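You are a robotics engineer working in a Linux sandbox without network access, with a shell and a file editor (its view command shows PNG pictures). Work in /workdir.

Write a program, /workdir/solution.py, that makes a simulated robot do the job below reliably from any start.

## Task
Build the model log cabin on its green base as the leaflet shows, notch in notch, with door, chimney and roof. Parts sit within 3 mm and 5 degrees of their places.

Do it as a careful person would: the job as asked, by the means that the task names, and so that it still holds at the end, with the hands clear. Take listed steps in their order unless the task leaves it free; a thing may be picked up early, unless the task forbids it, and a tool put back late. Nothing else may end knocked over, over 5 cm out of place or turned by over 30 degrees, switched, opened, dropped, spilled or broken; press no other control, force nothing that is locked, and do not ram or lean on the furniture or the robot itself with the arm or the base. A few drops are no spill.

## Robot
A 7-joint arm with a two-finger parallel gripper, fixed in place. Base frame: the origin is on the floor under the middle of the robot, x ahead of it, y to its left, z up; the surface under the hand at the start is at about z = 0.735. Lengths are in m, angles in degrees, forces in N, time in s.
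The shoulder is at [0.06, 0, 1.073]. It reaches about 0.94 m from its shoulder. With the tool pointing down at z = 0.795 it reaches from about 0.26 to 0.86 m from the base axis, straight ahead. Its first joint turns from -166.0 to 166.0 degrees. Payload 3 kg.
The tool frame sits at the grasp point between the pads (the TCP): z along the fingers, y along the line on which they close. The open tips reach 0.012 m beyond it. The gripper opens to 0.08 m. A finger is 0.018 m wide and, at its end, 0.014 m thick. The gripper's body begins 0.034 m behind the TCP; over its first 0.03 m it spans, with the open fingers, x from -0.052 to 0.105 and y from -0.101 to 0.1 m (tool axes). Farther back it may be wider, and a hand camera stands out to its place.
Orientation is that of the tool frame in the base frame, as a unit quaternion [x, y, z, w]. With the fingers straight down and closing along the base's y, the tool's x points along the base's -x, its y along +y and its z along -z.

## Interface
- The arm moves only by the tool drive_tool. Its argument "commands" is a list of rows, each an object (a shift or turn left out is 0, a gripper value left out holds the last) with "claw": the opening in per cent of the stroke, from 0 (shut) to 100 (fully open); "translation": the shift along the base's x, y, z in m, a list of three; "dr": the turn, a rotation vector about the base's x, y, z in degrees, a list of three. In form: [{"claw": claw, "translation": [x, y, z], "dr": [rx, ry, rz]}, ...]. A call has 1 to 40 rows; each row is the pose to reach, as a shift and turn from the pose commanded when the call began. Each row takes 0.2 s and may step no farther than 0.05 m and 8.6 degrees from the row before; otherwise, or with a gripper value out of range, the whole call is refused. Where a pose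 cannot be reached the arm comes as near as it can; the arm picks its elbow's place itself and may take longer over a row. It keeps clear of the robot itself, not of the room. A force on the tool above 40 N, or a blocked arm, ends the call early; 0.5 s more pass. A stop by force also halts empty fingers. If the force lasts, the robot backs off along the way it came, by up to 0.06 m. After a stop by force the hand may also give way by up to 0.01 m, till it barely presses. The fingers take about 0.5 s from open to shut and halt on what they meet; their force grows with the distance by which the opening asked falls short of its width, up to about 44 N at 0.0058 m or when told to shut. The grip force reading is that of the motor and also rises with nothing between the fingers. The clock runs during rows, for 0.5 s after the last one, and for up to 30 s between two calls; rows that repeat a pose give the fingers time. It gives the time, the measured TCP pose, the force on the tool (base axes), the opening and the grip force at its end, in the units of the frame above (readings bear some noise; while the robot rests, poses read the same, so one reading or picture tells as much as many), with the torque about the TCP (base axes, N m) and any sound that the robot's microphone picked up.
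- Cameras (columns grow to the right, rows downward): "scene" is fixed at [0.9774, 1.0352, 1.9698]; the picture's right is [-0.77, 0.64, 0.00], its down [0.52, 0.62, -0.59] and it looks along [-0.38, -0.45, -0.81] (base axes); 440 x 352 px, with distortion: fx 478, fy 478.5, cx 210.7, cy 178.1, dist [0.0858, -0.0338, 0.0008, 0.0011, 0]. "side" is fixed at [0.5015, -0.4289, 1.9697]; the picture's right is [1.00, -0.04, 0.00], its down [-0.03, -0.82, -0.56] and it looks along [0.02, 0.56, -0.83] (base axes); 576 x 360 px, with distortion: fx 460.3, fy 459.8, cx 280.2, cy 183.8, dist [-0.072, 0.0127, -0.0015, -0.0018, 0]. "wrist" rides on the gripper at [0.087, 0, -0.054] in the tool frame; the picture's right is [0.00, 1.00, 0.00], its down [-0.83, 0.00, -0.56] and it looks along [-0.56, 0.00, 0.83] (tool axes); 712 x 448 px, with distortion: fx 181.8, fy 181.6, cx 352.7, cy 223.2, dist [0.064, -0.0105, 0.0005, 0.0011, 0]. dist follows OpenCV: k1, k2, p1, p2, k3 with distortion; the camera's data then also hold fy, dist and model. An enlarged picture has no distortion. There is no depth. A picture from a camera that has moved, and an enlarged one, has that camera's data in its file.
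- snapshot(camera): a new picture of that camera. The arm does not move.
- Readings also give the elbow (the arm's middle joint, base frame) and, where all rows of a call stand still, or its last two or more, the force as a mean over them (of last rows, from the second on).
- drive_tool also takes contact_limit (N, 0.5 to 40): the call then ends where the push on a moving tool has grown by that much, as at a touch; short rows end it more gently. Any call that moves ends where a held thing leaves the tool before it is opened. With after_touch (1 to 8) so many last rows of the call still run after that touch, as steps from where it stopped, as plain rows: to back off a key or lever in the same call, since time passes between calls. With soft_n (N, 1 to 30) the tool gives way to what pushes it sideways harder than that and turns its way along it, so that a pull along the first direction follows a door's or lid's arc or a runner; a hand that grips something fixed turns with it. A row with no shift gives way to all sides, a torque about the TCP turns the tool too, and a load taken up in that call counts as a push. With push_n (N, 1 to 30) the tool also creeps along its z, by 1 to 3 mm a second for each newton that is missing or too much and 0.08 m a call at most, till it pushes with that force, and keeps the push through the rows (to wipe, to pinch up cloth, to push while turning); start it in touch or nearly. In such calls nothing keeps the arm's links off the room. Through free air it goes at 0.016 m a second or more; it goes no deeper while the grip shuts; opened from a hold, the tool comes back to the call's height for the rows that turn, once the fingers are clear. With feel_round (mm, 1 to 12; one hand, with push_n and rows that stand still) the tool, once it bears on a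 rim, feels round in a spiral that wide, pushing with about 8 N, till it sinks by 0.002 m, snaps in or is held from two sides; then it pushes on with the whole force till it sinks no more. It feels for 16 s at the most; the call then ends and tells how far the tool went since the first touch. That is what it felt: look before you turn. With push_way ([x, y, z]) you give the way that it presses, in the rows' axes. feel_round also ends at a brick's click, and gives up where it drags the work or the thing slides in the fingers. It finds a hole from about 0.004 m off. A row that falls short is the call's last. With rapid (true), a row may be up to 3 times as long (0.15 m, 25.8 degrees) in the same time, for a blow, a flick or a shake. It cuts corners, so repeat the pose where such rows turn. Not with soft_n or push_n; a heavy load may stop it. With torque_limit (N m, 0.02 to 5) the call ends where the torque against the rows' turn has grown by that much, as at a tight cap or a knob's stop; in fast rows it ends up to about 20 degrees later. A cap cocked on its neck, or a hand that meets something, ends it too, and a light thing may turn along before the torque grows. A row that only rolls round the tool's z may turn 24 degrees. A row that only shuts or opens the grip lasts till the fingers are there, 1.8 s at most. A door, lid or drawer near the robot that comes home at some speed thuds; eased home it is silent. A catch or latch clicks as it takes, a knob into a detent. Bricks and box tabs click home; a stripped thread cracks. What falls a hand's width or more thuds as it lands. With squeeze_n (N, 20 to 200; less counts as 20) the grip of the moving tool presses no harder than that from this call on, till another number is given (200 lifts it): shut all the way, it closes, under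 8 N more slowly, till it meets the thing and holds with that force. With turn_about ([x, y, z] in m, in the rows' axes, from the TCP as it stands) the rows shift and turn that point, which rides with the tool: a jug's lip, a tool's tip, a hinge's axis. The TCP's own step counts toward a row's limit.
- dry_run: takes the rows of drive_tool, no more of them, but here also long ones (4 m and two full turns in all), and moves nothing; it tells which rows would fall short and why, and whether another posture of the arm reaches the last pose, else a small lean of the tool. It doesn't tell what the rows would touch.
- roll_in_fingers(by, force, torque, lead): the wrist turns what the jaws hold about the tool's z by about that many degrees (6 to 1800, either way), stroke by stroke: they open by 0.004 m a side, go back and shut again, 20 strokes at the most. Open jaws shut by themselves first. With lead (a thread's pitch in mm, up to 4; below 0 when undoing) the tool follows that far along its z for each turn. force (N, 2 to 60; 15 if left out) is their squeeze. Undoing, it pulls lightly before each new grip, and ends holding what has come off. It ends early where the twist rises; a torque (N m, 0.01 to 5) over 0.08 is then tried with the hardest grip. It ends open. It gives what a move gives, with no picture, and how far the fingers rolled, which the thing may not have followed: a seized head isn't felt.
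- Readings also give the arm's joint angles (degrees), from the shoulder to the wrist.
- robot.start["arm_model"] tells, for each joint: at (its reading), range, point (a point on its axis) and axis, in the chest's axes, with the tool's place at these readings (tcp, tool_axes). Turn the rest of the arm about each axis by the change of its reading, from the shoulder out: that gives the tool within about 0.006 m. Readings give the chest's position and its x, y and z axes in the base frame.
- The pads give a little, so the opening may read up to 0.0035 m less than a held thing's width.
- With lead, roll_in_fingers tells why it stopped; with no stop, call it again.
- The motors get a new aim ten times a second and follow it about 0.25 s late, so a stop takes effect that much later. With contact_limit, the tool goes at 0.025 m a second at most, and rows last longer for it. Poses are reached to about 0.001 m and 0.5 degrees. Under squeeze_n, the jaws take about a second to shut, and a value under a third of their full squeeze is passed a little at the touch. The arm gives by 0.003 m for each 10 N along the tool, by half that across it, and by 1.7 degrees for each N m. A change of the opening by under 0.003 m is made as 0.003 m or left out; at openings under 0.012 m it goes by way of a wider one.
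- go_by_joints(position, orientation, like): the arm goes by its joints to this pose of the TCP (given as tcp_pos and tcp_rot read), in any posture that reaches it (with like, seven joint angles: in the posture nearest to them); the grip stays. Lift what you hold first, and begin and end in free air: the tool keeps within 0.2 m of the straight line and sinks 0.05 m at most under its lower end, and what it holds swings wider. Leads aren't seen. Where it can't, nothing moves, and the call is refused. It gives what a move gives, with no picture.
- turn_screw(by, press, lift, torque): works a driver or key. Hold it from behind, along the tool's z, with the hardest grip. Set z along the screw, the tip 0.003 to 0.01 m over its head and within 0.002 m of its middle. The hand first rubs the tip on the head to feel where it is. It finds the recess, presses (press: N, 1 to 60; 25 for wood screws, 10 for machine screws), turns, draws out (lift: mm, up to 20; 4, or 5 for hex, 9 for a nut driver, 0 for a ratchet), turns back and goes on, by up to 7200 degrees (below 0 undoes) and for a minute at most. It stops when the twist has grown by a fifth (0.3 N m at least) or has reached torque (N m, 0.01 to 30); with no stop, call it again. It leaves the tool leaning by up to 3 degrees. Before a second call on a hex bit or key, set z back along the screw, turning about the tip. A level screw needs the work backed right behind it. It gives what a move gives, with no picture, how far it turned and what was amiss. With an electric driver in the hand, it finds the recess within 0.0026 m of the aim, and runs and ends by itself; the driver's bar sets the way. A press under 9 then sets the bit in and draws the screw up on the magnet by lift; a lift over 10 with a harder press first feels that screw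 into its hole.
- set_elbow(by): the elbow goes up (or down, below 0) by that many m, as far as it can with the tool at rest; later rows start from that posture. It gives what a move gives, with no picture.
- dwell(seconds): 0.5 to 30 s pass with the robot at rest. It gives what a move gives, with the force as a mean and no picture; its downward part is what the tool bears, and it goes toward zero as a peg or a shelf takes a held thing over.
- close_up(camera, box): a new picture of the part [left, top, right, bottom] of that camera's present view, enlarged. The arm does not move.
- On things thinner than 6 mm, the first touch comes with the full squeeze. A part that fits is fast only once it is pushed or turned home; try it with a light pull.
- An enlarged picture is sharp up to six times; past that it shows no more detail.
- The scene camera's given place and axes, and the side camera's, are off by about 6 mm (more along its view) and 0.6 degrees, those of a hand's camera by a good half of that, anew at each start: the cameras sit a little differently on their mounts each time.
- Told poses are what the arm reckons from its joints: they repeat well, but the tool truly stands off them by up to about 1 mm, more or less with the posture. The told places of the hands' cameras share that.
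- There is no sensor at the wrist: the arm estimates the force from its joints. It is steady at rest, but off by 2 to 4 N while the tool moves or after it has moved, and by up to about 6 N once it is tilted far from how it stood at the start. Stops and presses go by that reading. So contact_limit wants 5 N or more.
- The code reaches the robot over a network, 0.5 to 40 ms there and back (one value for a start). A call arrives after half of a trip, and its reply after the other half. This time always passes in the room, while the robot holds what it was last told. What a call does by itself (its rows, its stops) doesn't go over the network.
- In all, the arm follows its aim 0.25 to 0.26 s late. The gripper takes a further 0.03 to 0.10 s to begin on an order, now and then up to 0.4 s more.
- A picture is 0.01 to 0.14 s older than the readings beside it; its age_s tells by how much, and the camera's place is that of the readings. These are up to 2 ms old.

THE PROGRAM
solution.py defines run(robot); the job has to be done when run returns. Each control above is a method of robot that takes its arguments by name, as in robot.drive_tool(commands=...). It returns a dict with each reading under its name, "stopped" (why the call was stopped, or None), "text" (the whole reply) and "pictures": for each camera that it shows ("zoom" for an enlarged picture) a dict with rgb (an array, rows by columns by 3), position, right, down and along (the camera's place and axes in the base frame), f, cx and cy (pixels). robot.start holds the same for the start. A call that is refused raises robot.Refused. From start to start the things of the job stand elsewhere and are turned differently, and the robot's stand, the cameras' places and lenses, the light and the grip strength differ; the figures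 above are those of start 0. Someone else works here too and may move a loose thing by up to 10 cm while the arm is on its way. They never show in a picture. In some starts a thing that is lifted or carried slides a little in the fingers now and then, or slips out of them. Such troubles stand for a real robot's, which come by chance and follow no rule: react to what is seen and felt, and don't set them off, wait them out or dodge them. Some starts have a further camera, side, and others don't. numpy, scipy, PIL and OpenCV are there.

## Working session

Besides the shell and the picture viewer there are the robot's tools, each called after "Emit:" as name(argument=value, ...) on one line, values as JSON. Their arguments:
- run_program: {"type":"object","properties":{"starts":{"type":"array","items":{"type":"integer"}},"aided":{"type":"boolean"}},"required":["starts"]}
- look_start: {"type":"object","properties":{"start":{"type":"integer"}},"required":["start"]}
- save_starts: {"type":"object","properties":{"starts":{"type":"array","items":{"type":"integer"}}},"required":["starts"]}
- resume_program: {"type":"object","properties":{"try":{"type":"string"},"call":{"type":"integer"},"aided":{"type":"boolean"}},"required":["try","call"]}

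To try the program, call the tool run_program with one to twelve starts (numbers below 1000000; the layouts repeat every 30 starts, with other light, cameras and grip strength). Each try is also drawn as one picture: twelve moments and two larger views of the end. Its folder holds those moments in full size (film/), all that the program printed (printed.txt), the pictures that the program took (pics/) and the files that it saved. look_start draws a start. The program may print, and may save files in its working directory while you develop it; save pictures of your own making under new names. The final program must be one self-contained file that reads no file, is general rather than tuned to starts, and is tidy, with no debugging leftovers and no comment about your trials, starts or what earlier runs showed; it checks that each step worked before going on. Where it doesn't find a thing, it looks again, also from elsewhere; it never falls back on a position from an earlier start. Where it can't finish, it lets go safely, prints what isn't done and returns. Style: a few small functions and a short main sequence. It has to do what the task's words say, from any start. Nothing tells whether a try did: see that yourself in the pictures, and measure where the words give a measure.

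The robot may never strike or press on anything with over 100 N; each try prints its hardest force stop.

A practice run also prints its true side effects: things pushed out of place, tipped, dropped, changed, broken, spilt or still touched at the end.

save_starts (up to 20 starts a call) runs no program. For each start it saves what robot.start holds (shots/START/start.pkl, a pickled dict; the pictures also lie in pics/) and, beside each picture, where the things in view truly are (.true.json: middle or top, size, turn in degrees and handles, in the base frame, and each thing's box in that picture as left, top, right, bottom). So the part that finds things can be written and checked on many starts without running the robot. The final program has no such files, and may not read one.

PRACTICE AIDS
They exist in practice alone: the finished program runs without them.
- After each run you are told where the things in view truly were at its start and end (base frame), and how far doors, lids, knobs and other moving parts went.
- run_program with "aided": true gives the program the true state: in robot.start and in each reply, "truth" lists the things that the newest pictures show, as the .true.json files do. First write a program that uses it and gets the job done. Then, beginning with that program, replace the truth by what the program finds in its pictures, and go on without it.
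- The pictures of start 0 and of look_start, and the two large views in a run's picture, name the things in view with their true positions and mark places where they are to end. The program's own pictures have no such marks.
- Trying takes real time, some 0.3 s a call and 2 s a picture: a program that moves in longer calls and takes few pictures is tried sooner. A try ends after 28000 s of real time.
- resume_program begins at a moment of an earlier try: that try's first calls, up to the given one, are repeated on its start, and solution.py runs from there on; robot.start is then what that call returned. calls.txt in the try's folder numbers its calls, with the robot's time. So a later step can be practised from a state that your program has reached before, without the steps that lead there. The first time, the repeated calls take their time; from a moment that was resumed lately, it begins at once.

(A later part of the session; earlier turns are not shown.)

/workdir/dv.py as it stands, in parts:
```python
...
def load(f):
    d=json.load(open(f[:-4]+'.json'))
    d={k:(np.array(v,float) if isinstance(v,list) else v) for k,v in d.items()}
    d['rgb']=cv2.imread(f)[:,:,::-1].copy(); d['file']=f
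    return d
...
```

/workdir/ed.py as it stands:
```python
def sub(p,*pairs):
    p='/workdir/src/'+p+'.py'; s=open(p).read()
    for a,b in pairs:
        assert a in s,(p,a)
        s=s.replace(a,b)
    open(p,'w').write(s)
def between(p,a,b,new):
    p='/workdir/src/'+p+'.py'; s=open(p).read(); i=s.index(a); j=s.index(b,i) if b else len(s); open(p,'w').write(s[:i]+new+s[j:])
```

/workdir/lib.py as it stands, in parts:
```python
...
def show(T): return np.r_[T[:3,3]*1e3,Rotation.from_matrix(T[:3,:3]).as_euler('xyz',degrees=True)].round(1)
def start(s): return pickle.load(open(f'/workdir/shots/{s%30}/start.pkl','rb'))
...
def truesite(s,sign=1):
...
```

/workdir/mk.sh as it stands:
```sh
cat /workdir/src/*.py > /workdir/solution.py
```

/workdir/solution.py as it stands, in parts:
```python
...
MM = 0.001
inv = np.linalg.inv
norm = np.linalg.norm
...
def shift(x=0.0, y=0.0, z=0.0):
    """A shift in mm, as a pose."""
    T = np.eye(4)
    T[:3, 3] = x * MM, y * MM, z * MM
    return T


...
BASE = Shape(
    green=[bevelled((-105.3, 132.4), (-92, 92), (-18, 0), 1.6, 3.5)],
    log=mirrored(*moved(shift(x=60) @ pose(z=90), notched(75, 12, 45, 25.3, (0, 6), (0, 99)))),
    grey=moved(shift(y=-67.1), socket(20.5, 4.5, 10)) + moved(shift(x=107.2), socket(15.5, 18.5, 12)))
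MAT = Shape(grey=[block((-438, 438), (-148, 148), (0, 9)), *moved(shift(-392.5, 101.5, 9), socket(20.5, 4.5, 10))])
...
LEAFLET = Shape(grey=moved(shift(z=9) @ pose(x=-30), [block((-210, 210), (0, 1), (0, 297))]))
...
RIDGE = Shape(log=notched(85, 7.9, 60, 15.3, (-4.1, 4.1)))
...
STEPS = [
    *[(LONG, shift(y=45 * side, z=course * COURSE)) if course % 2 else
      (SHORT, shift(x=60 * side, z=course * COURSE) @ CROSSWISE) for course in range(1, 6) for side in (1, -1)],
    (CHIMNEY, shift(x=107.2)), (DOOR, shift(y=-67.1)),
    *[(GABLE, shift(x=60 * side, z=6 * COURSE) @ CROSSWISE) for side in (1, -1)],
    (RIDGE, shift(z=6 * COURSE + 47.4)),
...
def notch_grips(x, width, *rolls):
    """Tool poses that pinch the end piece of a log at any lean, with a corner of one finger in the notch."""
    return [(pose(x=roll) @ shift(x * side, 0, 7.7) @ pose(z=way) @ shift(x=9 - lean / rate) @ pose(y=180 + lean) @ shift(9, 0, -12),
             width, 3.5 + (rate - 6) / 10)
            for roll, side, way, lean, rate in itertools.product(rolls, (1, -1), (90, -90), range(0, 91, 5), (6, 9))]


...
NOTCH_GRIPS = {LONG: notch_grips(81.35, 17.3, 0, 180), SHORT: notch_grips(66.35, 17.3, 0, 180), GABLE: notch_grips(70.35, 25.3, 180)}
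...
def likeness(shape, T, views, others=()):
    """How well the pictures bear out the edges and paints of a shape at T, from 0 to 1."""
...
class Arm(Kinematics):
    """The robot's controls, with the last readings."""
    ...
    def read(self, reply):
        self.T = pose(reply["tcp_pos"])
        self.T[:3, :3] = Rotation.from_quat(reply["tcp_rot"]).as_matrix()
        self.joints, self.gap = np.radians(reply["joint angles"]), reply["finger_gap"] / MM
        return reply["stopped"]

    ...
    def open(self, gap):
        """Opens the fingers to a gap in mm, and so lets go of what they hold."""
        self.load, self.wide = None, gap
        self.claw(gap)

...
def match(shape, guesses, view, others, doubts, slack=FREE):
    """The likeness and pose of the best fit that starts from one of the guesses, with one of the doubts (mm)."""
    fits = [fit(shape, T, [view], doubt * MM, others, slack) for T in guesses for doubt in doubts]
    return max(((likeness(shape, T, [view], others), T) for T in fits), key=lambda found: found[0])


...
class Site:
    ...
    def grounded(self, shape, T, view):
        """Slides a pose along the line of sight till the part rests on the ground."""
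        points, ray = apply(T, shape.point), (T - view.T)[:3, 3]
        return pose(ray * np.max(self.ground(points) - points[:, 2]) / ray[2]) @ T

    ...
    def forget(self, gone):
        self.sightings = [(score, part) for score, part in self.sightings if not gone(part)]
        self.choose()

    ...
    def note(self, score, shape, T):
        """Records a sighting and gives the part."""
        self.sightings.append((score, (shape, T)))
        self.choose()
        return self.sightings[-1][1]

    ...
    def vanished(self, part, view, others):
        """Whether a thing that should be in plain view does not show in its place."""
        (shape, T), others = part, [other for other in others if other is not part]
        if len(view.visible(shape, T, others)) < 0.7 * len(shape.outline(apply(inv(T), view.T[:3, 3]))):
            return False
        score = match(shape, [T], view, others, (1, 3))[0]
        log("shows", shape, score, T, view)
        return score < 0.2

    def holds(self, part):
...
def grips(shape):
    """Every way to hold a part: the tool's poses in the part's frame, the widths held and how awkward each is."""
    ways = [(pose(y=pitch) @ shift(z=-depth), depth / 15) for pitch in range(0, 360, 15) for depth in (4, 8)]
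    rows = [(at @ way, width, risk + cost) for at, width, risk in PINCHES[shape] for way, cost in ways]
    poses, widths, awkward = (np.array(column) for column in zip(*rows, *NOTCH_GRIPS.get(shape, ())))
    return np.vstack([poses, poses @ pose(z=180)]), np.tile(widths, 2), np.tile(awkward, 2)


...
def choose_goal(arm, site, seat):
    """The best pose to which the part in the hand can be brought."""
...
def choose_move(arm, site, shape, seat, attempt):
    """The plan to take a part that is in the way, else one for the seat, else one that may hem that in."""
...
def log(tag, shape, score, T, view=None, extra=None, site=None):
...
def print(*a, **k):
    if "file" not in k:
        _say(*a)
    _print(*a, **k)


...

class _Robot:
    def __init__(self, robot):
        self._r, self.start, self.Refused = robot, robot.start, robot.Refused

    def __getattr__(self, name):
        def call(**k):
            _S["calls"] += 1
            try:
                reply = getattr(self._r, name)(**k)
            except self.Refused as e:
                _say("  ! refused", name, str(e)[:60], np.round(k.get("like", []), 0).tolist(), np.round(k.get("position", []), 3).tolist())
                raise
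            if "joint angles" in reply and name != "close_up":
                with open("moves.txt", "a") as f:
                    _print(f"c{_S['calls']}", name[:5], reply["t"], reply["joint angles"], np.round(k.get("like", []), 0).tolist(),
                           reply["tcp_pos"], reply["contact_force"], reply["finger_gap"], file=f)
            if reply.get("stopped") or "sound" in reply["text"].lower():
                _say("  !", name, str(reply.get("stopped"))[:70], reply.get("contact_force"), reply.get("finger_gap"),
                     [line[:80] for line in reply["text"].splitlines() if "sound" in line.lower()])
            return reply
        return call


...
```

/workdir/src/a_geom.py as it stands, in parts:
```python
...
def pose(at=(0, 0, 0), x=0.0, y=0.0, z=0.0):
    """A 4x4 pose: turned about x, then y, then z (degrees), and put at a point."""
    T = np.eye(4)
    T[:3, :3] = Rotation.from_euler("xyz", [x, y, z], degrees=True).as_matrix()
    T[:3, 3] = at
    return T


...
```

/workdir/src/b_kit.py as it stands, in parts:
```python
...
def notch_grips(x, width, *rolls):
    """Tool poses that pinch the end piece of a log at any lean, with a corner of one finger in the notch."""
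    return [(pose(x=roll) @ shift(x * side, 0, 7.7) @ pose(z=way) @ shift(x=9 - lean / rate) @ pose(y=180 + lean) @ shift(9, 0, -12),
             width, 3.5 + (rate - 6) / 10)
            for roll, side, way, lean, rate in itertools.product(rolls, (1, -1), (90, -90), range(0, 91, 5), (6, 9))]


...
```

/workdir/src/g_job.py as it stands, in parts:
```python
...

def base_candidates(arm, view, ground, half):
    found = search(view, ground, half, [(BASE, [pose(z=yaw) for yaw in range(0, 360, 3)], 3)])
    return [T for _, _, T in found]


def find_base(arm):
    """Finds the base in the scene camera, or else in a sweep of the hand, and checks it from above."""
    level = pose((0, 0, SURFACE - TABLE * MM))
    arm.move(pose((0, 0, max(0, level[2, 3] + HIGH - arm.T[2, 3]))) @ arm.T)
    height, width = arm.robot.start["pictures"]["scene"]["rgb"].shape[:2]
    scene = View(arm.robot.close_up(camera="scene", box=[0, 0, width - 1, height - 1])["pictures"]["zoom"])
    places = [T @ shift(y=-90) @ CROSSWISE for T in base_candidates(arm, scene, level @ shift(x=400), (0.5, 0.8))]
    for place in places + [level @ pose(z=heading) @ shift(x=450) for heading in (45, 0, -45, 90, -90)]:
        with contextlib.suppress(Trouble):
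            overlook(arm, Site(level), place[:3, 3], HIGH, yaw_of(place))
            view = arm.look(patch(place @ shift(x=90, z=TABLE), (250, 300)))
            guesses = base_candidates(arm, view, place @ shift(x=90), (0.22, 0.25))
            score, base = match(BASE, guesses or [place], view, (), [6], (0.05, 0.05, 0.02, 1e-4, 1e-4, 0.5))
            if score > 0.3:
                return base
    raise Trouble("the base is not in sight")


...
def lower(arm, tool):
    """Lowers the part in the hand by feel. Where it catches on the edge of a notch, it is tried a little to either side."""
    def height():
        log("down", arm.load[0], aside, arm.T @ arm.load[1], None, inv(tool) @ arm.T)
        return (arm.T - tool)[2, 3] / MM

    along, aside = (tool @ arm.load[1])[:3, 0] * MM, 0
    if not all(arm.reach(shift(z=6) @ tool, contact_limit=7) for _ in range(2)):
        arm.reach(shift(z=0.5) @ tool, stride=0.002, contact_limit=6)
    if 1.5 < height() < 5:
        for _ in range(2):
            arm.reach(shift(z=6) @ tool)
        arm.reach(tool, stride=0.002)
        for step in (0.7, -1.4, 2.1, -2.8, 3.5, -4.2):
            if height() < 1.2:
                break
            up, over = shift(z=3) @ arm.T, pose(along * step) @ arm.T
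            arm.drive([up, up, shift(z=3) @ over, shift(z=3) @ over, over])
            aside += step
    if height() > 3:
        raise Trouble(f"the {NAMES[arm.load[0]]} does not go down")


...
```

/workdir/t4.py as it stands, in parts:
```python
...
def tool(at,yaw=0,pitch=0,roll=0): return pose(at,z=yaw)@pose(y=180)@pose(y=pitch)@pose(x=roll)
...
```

```bash
cd /workdir && cat > tmp/e.py <<'EOF'
from ed import *
import re
sub('e_site',('''        score = match(shape, [T], view, others, (1, 3))[0]
        log("shows", shape, score, T, view)
        return score < 0.2
''','''        return match(shape, [T], view, others, (1, 3))[0] < 0.2
'''))
sub('g_job',('''    def height():
        log("down", arm.load[0], aside, arm.T @ arm.load[1], None, inv(tool) @ arm.T)
        return''','''    def height():
        return'''),
("    along, aside = (tool @ arm.load[1])[:3, 0] * MM, 0\n","    along = (tool @ arm.load[1])[:3, 0] * MM\n"),
("            aside += step\n",""),
('''def base_candidates(arm, view, ground, half):''','''def base_candidates(view, ground, half):'''),
('base_candidates(arm, scene','base_candidates(scene'),('base_candidates(arm, view','base_candidates(view'))
p='src/g_job.py'; s=open(p).read(); s=re.sub(r'(?m)^ +log\(".*\n','',s); open(p,'w').write(s)
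sub('b_kit',("             width, 3.5 + (rate - 6) / 10)\n","             width, 3.5 + 2 * (0 < lean < 85) + (rate - 6) / 10)\n"))
sub('z_debug',('''class _Robot:''','''def _spy(name, after):
    import sys
    plain = globals()[name]

    def spy(*a, **k):
        result = plain(*a, **k)
        frame = sys._getframe(1)
        after(frame.f_code.co_name, frame.f_locals, result, *a)
        return result
    globals()[name] = spy


def _measured(who, v, result, shape, guesses, view, others):
    score, T = result
    tag = {"sight": "sight", "measure_load": "load", "set_down": "seated", "check_seat": "seat"}.get(who)
    if tag:
        log(tag, shape, float(score), T, view, inv(v["arm"].T) @ T @ inv(v["held"]) if tag == "load" else
            inv(v["site"].base @ v["goal"]) @ T if tag == "seated" else None)


def _matched(who, v, result, shape, guesses, view, *rest):
    score, T = result
    if who == "measure_cabin":
        log("base", BASE, float(score), T, view, inv(v["site"].base) @ T)
    elif who == "vanished":
        log("shows", shape, float(score), guesses[0], view)
    elif who == "level":
        log("tips", BASE, float(score), T, None, inv(v["arm"].T) @ T)


def _fixtures(who, v, result, site, views):
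    for shape, T in site.fixtures:
        log("fixture", shape, float(likeness(MAT if shape is MAT else LEAFLET, T, views)) if False else 0, T)


_spy("measure", _measured)
_spy("match", _matched)
_spy("find_fixtures", _fixtures)
_spy("set_up", lambda who, v, site, arm: log("setup", BASE, 0, site.base, None, arm.mount, site))
_grip, _lower = Arm.grip, lower


def _gripped(arm, shape, held, width):
    log("take", shape, 0, arm.T, None, inv(held))
    _grip(arm, shape, held, width)


def lower(arm, tool):
    try:
        _lower(arm, tool)
    finally:
        if arm.load:
            log("down", arm.load[0], 0, arm.T @ arm.load[1], None, inv(tool) @ arm.T)


Arm.grip = _gripped


class _Robot:'''),('''float(likeness(MAT if shape is MAT else LEAFLET, T, views)) if False else 0''','0'))
EOF
python tmp/e.py 2>&1 || PYTHONPATH=. python tmp/e.py; grep -n "log(" src/[a-g]*.py
cat > mkfinal.sh <<'EOF'
cat /workdir/src/[a-g]_*.py > /workdir/solution.py
EOF
export OMP_NUM_THREADS=1 OPENBLAS_NUM_THREADS=1
(python t80.py $(seq 0 14) > tmp/a.txt 2>&1 &  python t80.py $(seq 15 29) > tmp/b.txt 2>&1; wait); cat tmp/a.txt tmp/b.txt | cut -c1-260
```

```text
0 11s 4:LONG[-394, 135]>[-394, 116] [5 RIDGE [11, -160]->[-245, -89] 0] 5:LONG[-228, -170]>[-228, -139]
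1 9s [5 RIDGE [11, -160]->[-368, -97] -90] 9:gap<9 c7.1 lean27 x81
2 8s [2 RIDGE [31, -166]->[-235, -89] 180] 4:LONG[-229, -169]>[-229, -139] 9:LONG[-360, 97]>[-360, 86]
3 9s 6:RIDGE[-20, -183]>[-20, -183] [6 RIDGE [-20, -183]->[-308, -97] 90]
4 12s 0:LONG[-313, 141]>[-313, 116] [1 RIDGE [2, -236]->[-348, -65] -90]
5 9s [1 RIDGE [-31, -221]->[-358, -65] -90] 4:LONG[-300, 166]>[-300, 146]
6 8s 0:LONG[-281, 144]>[-281, 144] [3 RIDGE [-66, -174]->[-358, -65] -90]
7 8s 0:LONG[-291, 155]>[-291, 131] [5 RIDGE [12, -160]->[-225, -69] 0]
8 9s 5:RIDGE[-34, -193]>[-34, -139] [5 RIDGE [-34, -193]->[-228, -97] 90] 9:LONG[-339, 178]>[-299, 146]
9 12s 0:LONG[-282, 171]>[-282, 146] 9:RIDGE[-40, -166]>[-40, -154] [9 RIDGE [-40, -166]->[-358, -97] -90]
10 10s 3:RIDGE[-37, -185]>[-37, -139] [3 RIDGE [-37, -185]->[-255, -119] 0] 8:LONG[-237, -214]>[-237, -154] 9:LONG[-396, 151]>[-396, 86]
11 11s 0:LONG[-261, 177]>[-261, 146] 14:RIDGE[-124, -221]>[-244, -154]
12 10s 1:RIDGE[23, -236]>[23, -139] [1 RIDGE [23, -236]->[-235, -69] 180]
13 11s [5 RIDGE [12, -160]->[392, -1] -90]
14 12s [2 RIDGE [10, -183]->[-368, -86] -90] 2:SHORT[262, -197]>[262, -169] 3:gap<9 c3.5 lean0 x66 9:LONG[-425, 171]>[-425, 171]
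15 10s 0:LONG[-237, 119]>[-237, 86] 1:LONG[-395, 141]>[-315, 56] [3 RIDGE [-17, -190]->[382, -1] -90]
16 10s [1 RIDGE [-36, -221]->[-358, -76] 90]
17 8s [5 RIDGE [12, -160]->[-358, -76] -90]
18 9s 0:LONG[-299, 157]>[-299, 116] [5 RIDGE [11, -160]->[-225, -79] 0]
19 11s 0:LONG[-250, 176]>[-250, 161] 9:RIDGE[-52, -194]>[-92, -154] [9 RIDGE [-52, -194]->[-228, -97] -90]
20 10s [3 RIDGE [-32, -168]->[382, -1] -90]
21 9s [5 RIDGE [12, -161]->[-225, -139] 0] 9:LONG[-322, 125]>[-242, 56]
22 9s [5 RIDGE [-27, -166]->[372, -22] 90] 9:gap<9 c7.0 lean16 x-81 9:LONG[-330, 205]>[-330, 176]
23 10s 1:gap<9 c3.8 lean0 x-50 [1 RIDGE [-25, -221]->[-225, -69] 0] 9:gap<9 c3.5 lean0 x-81 9:LONG[-247, 121]>[-287, 86]
24 8s 0:LONG[-392, 133]>[-392, 133] 5:gap<9 c3.8 lean5 x0 [5 RIDGE [-18, -186]->[362, -1] -90]
25 9s 0:LONG[-273, 162]>[-273, 146] [5 RIDGE [12, -160]->[-266, -109] 0] 7:SHORT[328, -180]>[328, -169]
26 8s [5 RIDGE [12, -160]->[-348, -65] -90] 9:LONG[-390, 192]>[-390, 176]
27 9s [2 RIDGE [4, -173]->[-368, -86] -90]
28 10s 1:gap<9 c3.7 lean5 x-0 [1 RIDGE [30, -241]->[-225, -69] 180]
29 18s [5 RIDGE [12, -160]->[-358, -97] -90] 8:LONG[-326, 135]>[-326, 86]
```

```bash
cd /workdir && export OMP_NUM_THREADS=1 OPENBLAS_NUM_THREADS=1 && cat > t83.py <<'EOF'
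# which grips are used for rolled logs, with and without corner notch grips
exec(open('lib.py').read())
class R: pass
ALL=dict(NOTCH_GRIPS)
for s in map(int,sys.argv[1:]):
  for sign in (1,-1):
   for mode in ('all','edge'):
    NOTCH_GRIPS.update({k:[g for g in v if mode=='all' or g[2]<5] for k,v in ALL.items()}); grips.cache_clear()
    S=truesite(s,sign); B=S.base; r=R(); r.start=start(s); arm=Arm(r); out=[]
    for step,(shape,seat) in enumerate(STEPS[:10]):
        for attempt in range(6):
            try: plan=choose_move(arm,S,shape,seat,attempt)
            except Trouble as e: out.append(f'!!! {step} {e}'); break
            sh=plan.part[0]
            S.forget(lambda p:p is plan.part); arm.load=sh,inv(plan.grip); arm.gap=arm.width=plan.width
            goal=choose_goal(arm,S,seat if sh is shape else None)
            direct=sh is shape and norm((goal-B@seat)[:3,3])<.02
            roll=lambda T: round((show(T)[3]+90)%180-90)
            if sh is not RIDGE and (abs(roll(plan.part[1]))>20): out.append(f"{step}: roll {roll(plan.part[1])}->{roll(goal)} {'seat' if direct else 'mat'} w{plan.width} c{plan.cost:.1f} lean{np.degrees(np.arccos(-plan.tool[2,2])):.0f} at {show(inv(B)@plan.part[1])[:2].round()}")
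            if direct: break
            S.note(1,sh,S.grounded(sh,goal,type('V',(),{'T':shift(z=9999)@goal})))
        S.built+=(step,)
    if out: print(s,sign,mode,*out,flush=True)
EOF
(python t83.py 1 14 > tmp/a.txt 2>&1 &  python t83.py 22 23 > tmp/b.txt 2>&1; wait); cat tmp/a.txt tmp/b.txt | cut -c1-260; grep -n "PINCHES = " -A 8 runs/051_start210/solution.py; grep -n "def end_pinches" -A 8 runs/051_start210/solution.py
```

```text
1 1 all 9: roll -88->30 seat w17.3 c7.1 lean27 at [ -68. -226.]
1 1 edge 9: roll -88->-45 seat w23.0 c2.0 lean8 at [ -68. -226.]
1 -1 all 9: roll 88->15 seat w17.3 c7.6 lean38 at [ -68. -226.]
1 -1 edge 9: roll 88->-45 seat w23.0 c2.3 lean12 at [ -68. -226.]
14 1 all 9: roll 25->0 seat w23.0 c3.3 lean30 at [-425.  171.]
14 1 edge 9: roll 25->0 seat w23.0 c3.3 lean30 at [-425.  171.]
14 -1 all 9: roll -25->0 seat w23.0 c3.1 lean30 at [-425.  171.]
14 -1 edge 9: roll -25->0 seat w23.0 c3.1 lean30 at [-425.  171.]
22 1 all 9: roll -84->45 seat w17.3 c7.0 lean16 at [-330.  205.]
22 1 edge 9: roll -84->-60 seat w23.0 c2.4 lean6 at [-330.  205.]
22 -1 all 9: roll 84->30 seat w17.3 c7.1 lean19 at [-330.  205.]
22 -1 edge 9: roll 84->45 seat w23.0 c1.9 lean9 at [-330.  205.]
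302:PINCHES = {
303-    LONG: log_pinches(23, 0, 18, 36.6, 46, 75, 83) + end_pinches(81.35),
304-    SHORT: log_pinches(23, 0, 20, 31, 68) + end_pinches(66.35),
305-    RIDGE: log_pinches(15, 0, 20, 38, 50, 79),
306-    GABLE: [(shift(x=x, z=31 - abs(x) / 6), 14.5, abs(x) / 65) for x in (0, 20, -20, 36, -36, 46, -46)]
307-    + [(shift(x * side, y, top / 2 - 5.9) @ pose(x=90), top + 11.8, 1 + x / 130 + abs(y) / 6)
308-       for x, top in ((8.6, 51.2), (78, 19.7)) for side in (1, -1) for y in (0, 3, -3)]
309-    + [(shift(70.35 * side, y, -16.7) @ CROSSWISE, 25.3, 3) for side in (1, -1) for y in (0, 3.2, -3.2)],
310-    PANEL: [(shift(x=x, z=15), 12, abs(x) / 65) for x in (0, 25, -25, 50, -50)],
295:def end_pinches(x):
296-    """Pinches of a log's end piece, with one finger in the notch."""
297-    return [(pose(x=roll) @ shift(x=x * side, z=11.7) @ CROSSWISE, 17.3, 3) for side in (1, -1) for roll in (0, 180)]
298-
299-
300-# Where each part can be pinched: the middle between the pads, with y as the line of closing, the width
301-# and how unsure the hold is.
302-PINCHES = {
303-    LONG: log_pinches(23, 0, 18, 36.6, 46, 75, 83) + end_pinches(81.35),
```

```bash
cd /workdir && cat t77.py; cat t77b.py | head -30; cat exp_topple.py
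```

```text
# gutter gable: which layouts can grip it
exec(open('lib.py').read())
class R: pass
seen=set()
for s in map(int,sys.argv[1:]):
    S=truesite(s); B=S.base; r=R(); r.start=start(s); arm=Arm(r); out=[]; t0=time.time()
    import glob as G
    f=[x for x in sorted(G.glob('runs/0[45]*/snaps.pkl')) if int(x.split('start')[1].split('/')[0])%30==s]
    if f: S.fixtures[1]=(EASEL,[T for n,T in pickle.load(open(f[-1],'rb'))[0]['fixtures'] if n=='EASEL'][0])
    S.forget(lambda p:p[0] not in (PANEL,)); S.built=tuple(range(13))
    for y in (112,116,122,135):
        T=B@shift(252,y,TABLE+11.8)@pose(x=-96); S.forget(lambda p:p[0] is GABLE); part=S.note(1,GABLE,T)
        if touches(GABLE,T,*S.fixtures[1],-9*MM): out.append('leaf'); continue
        plan=choose_part(arm,S,[part],STEPS[13][1]); out.append(f'w{plan.width:.0f}c{plan.cost:.1f}' if plan else 'NO')
    print(s,(B[:2,3]*1e3).round(),show(inv(B)@S.fixtures[1][1])[[0,1,5]],out,'%.0fs'%(time.time()-t0),flush=True)
# gutter gable: which layouts can grip it
exec(open('lib.py').read())
class R: pass
seen=set()
for s in map(int,sys.argv[1:]):
    S=truesite(s); B=S.base; r=R(); r.start=start(s); arm=Arm(r); out=[]; t0=time.time()
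    import glob as G
    f=[x for x in sorted(G.glob('runs/0[45]*/snaps.pkl')) if int(x.split('start')[1].split('/')[0])%30==s]
    if f: S.fixtures[1]=(EASEL,[T for n,T in pickle.load(open(f[-1],'rb'))[0]['fixtures'] if n=='EASEL'][0])
    S.forget(lambda p:p[0] not in (PANEL,)); S.built=tuple(range(12))
    for y in (112,116,122,135):
        T=B@shift(252,y,TABLE+11.8)@pose(x=-96); S.forget(lambda p:p[0] is GABLE); part=S.note(1,GABLE,T)
        if touches(GABLE,T,*S.fixtures[1],-9*MM): out.append('leaf'); continue
        plan=choose_part(arm,S,[part],STEPS[12][1]); out.append(f'w{plan.width:.0f}c{plan.cost:.1f}' if plan else 'NO')
    print(s,(B[:2,3]*1e3).round(),show(inv(B)@S.fixtures[1][1])[[0,1,5]],out,'%.0fs'%(time.time()-t0),flush=True)


_work2 = work


def work(arm, site, shape, seat, attempt):
    rng = np.random.default_rng(_S.setdefault("seed", int(abs(site.base[0, 3] + site.base[1, 3]) * 1e5)))
    when, side = rng.choice([4, 8, 12]), rng.choice([1, -1])
    if len(site.built) == when and not _S.get("toppled") and not arm.load:
        _S["toppled"] = True
        gables = sorted(site.parts(GABLE), key=lambda p: (inv(site.base) @ p[1])[1, 3] * side)
        at = apply(inv(site.base), gables[0][1][:3, 3]) / MM
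        for yaw in (90, -90):
            T = site.base @ shift(at[0] + 18, at[1] - side * 24, at[2] + 46) @ pose(y=180, z=yaw)
            if opening(arm, site, T, [2], site.things()):
                arm.open(0)
                travel(arm, site, shift(z=50) @ T)
                arm.move(T)
                arm.reach(pose(site.base[:3, 1] * side * 0.016) @ T, stride=0.004)
                arm.reach(shift(z=80) @ arm.T)
                print("TOPPLED", when, side)
                break
    _work2(arm, site, shape, seat, attempt)
```

```bash
cd /workdir && export OMP_NUM_THREADS=1 OPENBLAS_NUM_THREADS=1 && sed -i "s/out.append(f'w{plan.width:.0f}c{plan.cost:.1f}' if plan else 'NO')/out.append(f'w{plan.width:.0f}c{plan.cost:.1f}l{np.degrees(np.arccos(abs(plan.grip[2,2]))):.0f}' if plan else 'NO')/" t77b.py t77.py && (python t77b.py $(seq 0 14) > tmp/a.txt 2>&1 &  python t77b.py $(seq 15 29) > tmp/b.txt 2>&1; wait); cat tmp/a.txt tmp/b.txt | sed 's/  */ /g' | tr -d "'" | cut -c1-160
```

```text
Still running in the background as job /tmp/bash_jobs.1000/74e40aef90e6 (pid 20985).
```

```bash
cd /workdir; ls /tmp/bash_jobs.1000/74e40aef90e6; cat tmp/a.txt tmp/b.txt | sed 's/  */ /g' | tr -d "'" | cut -c1-160; ps aux | grep t77 | head
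```

```text
pid
rc
stderr
stdout
waiter
0 [531. 428.] [-74.2 157.3 -7.2] [w25c6.6l90, w25c6.6l90, w25c6.6l90, w25c8.5l70] 7s
1 [531. 358.] [-66.7 146.5 3.2] [w25c6.3l85, w25c6.5l90, w25c6.5l90, w25c6.5l90] 9s
2 [420. 472.] [-51.9 170.5 -8.2] [w25c6.6l90, w25c6.6l90, w32c5.8l90, w32c5.3l90] 119s
3 [528. 76.] [ -2.3 156.2 -5. ] [w32c5.4l90, w32c5.4l90, leaf, leaf] 3s
4 [531. 428.] [ 25.4 124.7 1.2] [leaf, leaf, leaf, leaf] 0s
5 [389. 499.] [ 5.5 156.4 -0.8] [w25c6.5l90, w25c6.5l90, w32c5.7l90, leaf] 79s
6 [460. 428.] [ 12. 146.9 -5.6] [leaf, leaf, leaf, leaf] 0s
7 [357. 457.] [ 19.7 144. -4.9] [leaf, leaf, leaf, leaf] 0s
8 [394. 420.] [-24.7 173.2 -11.4] [w32c5.4l90, w32c5.4l90, leaf, leaf] 2s
9 [495. 464.] [ -1.1 144.2 -0.5] [w25c6.4l85, w25c6.5l90, leaf, leaf] 93s
10 [460. 428.] [-49.5 139.2 -0.1] [w32c5.6l90, w32c5.6l90, w32c5.6l90, w25c6.3l85] 59s
11 [495. 464.] [ -1.4 147.4 -1.4] [w25c6.5l85, w25c6.6l90, leaf, leaf] 78s
12 [531. 499.] [ -5.2 165.3 2.6] [NO, NO, NO, w25c8.8l60] 23s
13 [460. 499.] [-76.3 173.3 11. ] [w25c6.6l90, w25c6.6l90, w25c6.6l90, w25c6.6l90] 105s
14 [531. 358.] [-71.7 125.8 -1.5] [w25c6.4l85, w25c6.5l90, w25c6.5l90, w25c8.3l75] 6s
15 [495. 393.] [ 61.1 166.1 12.4] [w25c6.4l85, w25c6.4l85, w25c6.4l85, w25c6.1l85] 8s
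16 [678. -74.] [-90.9 152.6 5. ] [w25c6.5l90, w25c6.5l90, w25c6.5l90, w25c8.5l70] 6s
17 [528. 26.] [ 24.1 172.3 -4.3] [w32c5.4l90, w32c5.4l90, leaf, leaf] 4s
18 [462. 425.] [-10.1 152.1 1. ] [w32c5.6l90, w32c5.6l90, w32c5.6l90, w25c6.2l85] 54s
19 [460. 358.] [ 2.7 156.9 -1.4] [w32c5.4l90, w32c5.4l90, w32c5.4l90, leaf] 5s
20 [531. 428.] [-24.8 136.9 4.9] [w25c6.5l90, w25c6.5l90, w25c6.5l90, w25c9.4l60] 25s
21 [531. 358.] [-85.7 167.4 -3.6] [w25c6.6l85, w25c6.6l90, w25c6.6l90, w25c6.6l90] 29s
22 [424. 393.] [ 28. 169.5 1.5] [w32c5.5l90, w32c5.5l90, w32c5.3l90, w32c4.8l90] 6s
23 [460. 428.] [-18.6 156.2 1.7] [w32c5.6l90, w32c5.6l90, w32c5.6l90, w63c5.1l90] 43s
24 [528. 26.] [-81.7 151.9 -7.7] [w32c5.5l90, w32c5.5l90, w32c5.4l90, w32c4.9l90] 5s
25 [354. 464.] [ 56.9 171.2 11.5] [w32c5.5l90, w32c5.5l90, w32c5.4l90, w32c4.9l90] 31s
26 [495. 322.] [ 0.2 137.2 -2.3] [leaf, leaf, leaf, leaf] 0s
27 [495. 393.] [ -0.2 155.8 -0.7] [w25c6.4l85, w25c6.4l85, w25c6.4l85, leaf] 4s
28 [424. 393.] [ 5.7 171.8 5. ] [w32c5.4l90, w32c5.4l90, w32c5.3l90, w32c4.8l90] 5s
29 [ 528. -124.] [-72.3 163. 4.2] [w32c5.4l90, w63c4.8l90, w63c4.8l90, w63c4.8l90] 6s
agent    21023  0.0  0.0   4320  2668 ?        S    05:59   0:00 grep t77
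```

```bash
cd /workdir && cat > tmp/e.py <<'EOF'
from ed import *
between('b_kit','def notch_grips','# Where each part can be pinched','''def notch_grips(x, width, *rolls):
    """Tool poses that pinch the end piece of a log, from above or from the side, with one finger in the notch."""
    return [(pose(x=roll) @ shift(x * side, 0, 7.7) @ pose(z=way) @ shift(x=across) @ pose(y=180 + lean) @ shift(9, 0, -12), width, risk)
            for roll, side, way in itertools.product(rolls, (1, -1), (90, -90))
            for lean, across, risk in ((0, 9, 3.5), (85, -5, 3.5), (90, -6, 3.5), (85, -0.5, 3.8), (90, -1, 3.8))]


''')
EOF
PYTHONPATH=. python tmp/e.py && export OMP_NUM_THREADS=1 OPENBLAS_NUM_THREADS=1 && python t80.py 1 14 22 23 | cut -c1-200; python t77b.py 1 15 | cut -c1-200; sh mk.sh
```

```text
1 8s [5 RIDGE [11, -160]->[-368, -97] -90]
14 11s [2 RIDGE [10, -183]->[-368, -86] -90] 2:SHORT[262, -197]>[262, -169] 3:gap<9 c3.5 lean0 x66 9:LONG[-425, 171]>[-425, 171]
22 9s [5 RIDGE [-27, -166]->[372, -22] 90] 9:LONG[-330, 205]>[-330, 116]
23 11s 1:gap<9 c3.8 lean0 x-50 [1 RIDGE [-25, -221]->[-225, -69] 0] 9:gap<9 c3.5 lean0 x-81 9:LONG[-247, 121]>[-287, 86]
1 [531. 358.] [-66.7 146.5   3.2] ['w25c6.3l85', 'w25c6.5l90', 'w25c6.5l90', 'w25c6.5l90'] 6s
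15 [495. 393.] [ 61.1 166.1  12.4] ['w25c6.4l85', 'w25c6.4l85', 'w25c6.4l85', 'w25c6.1l85'] 7s
```

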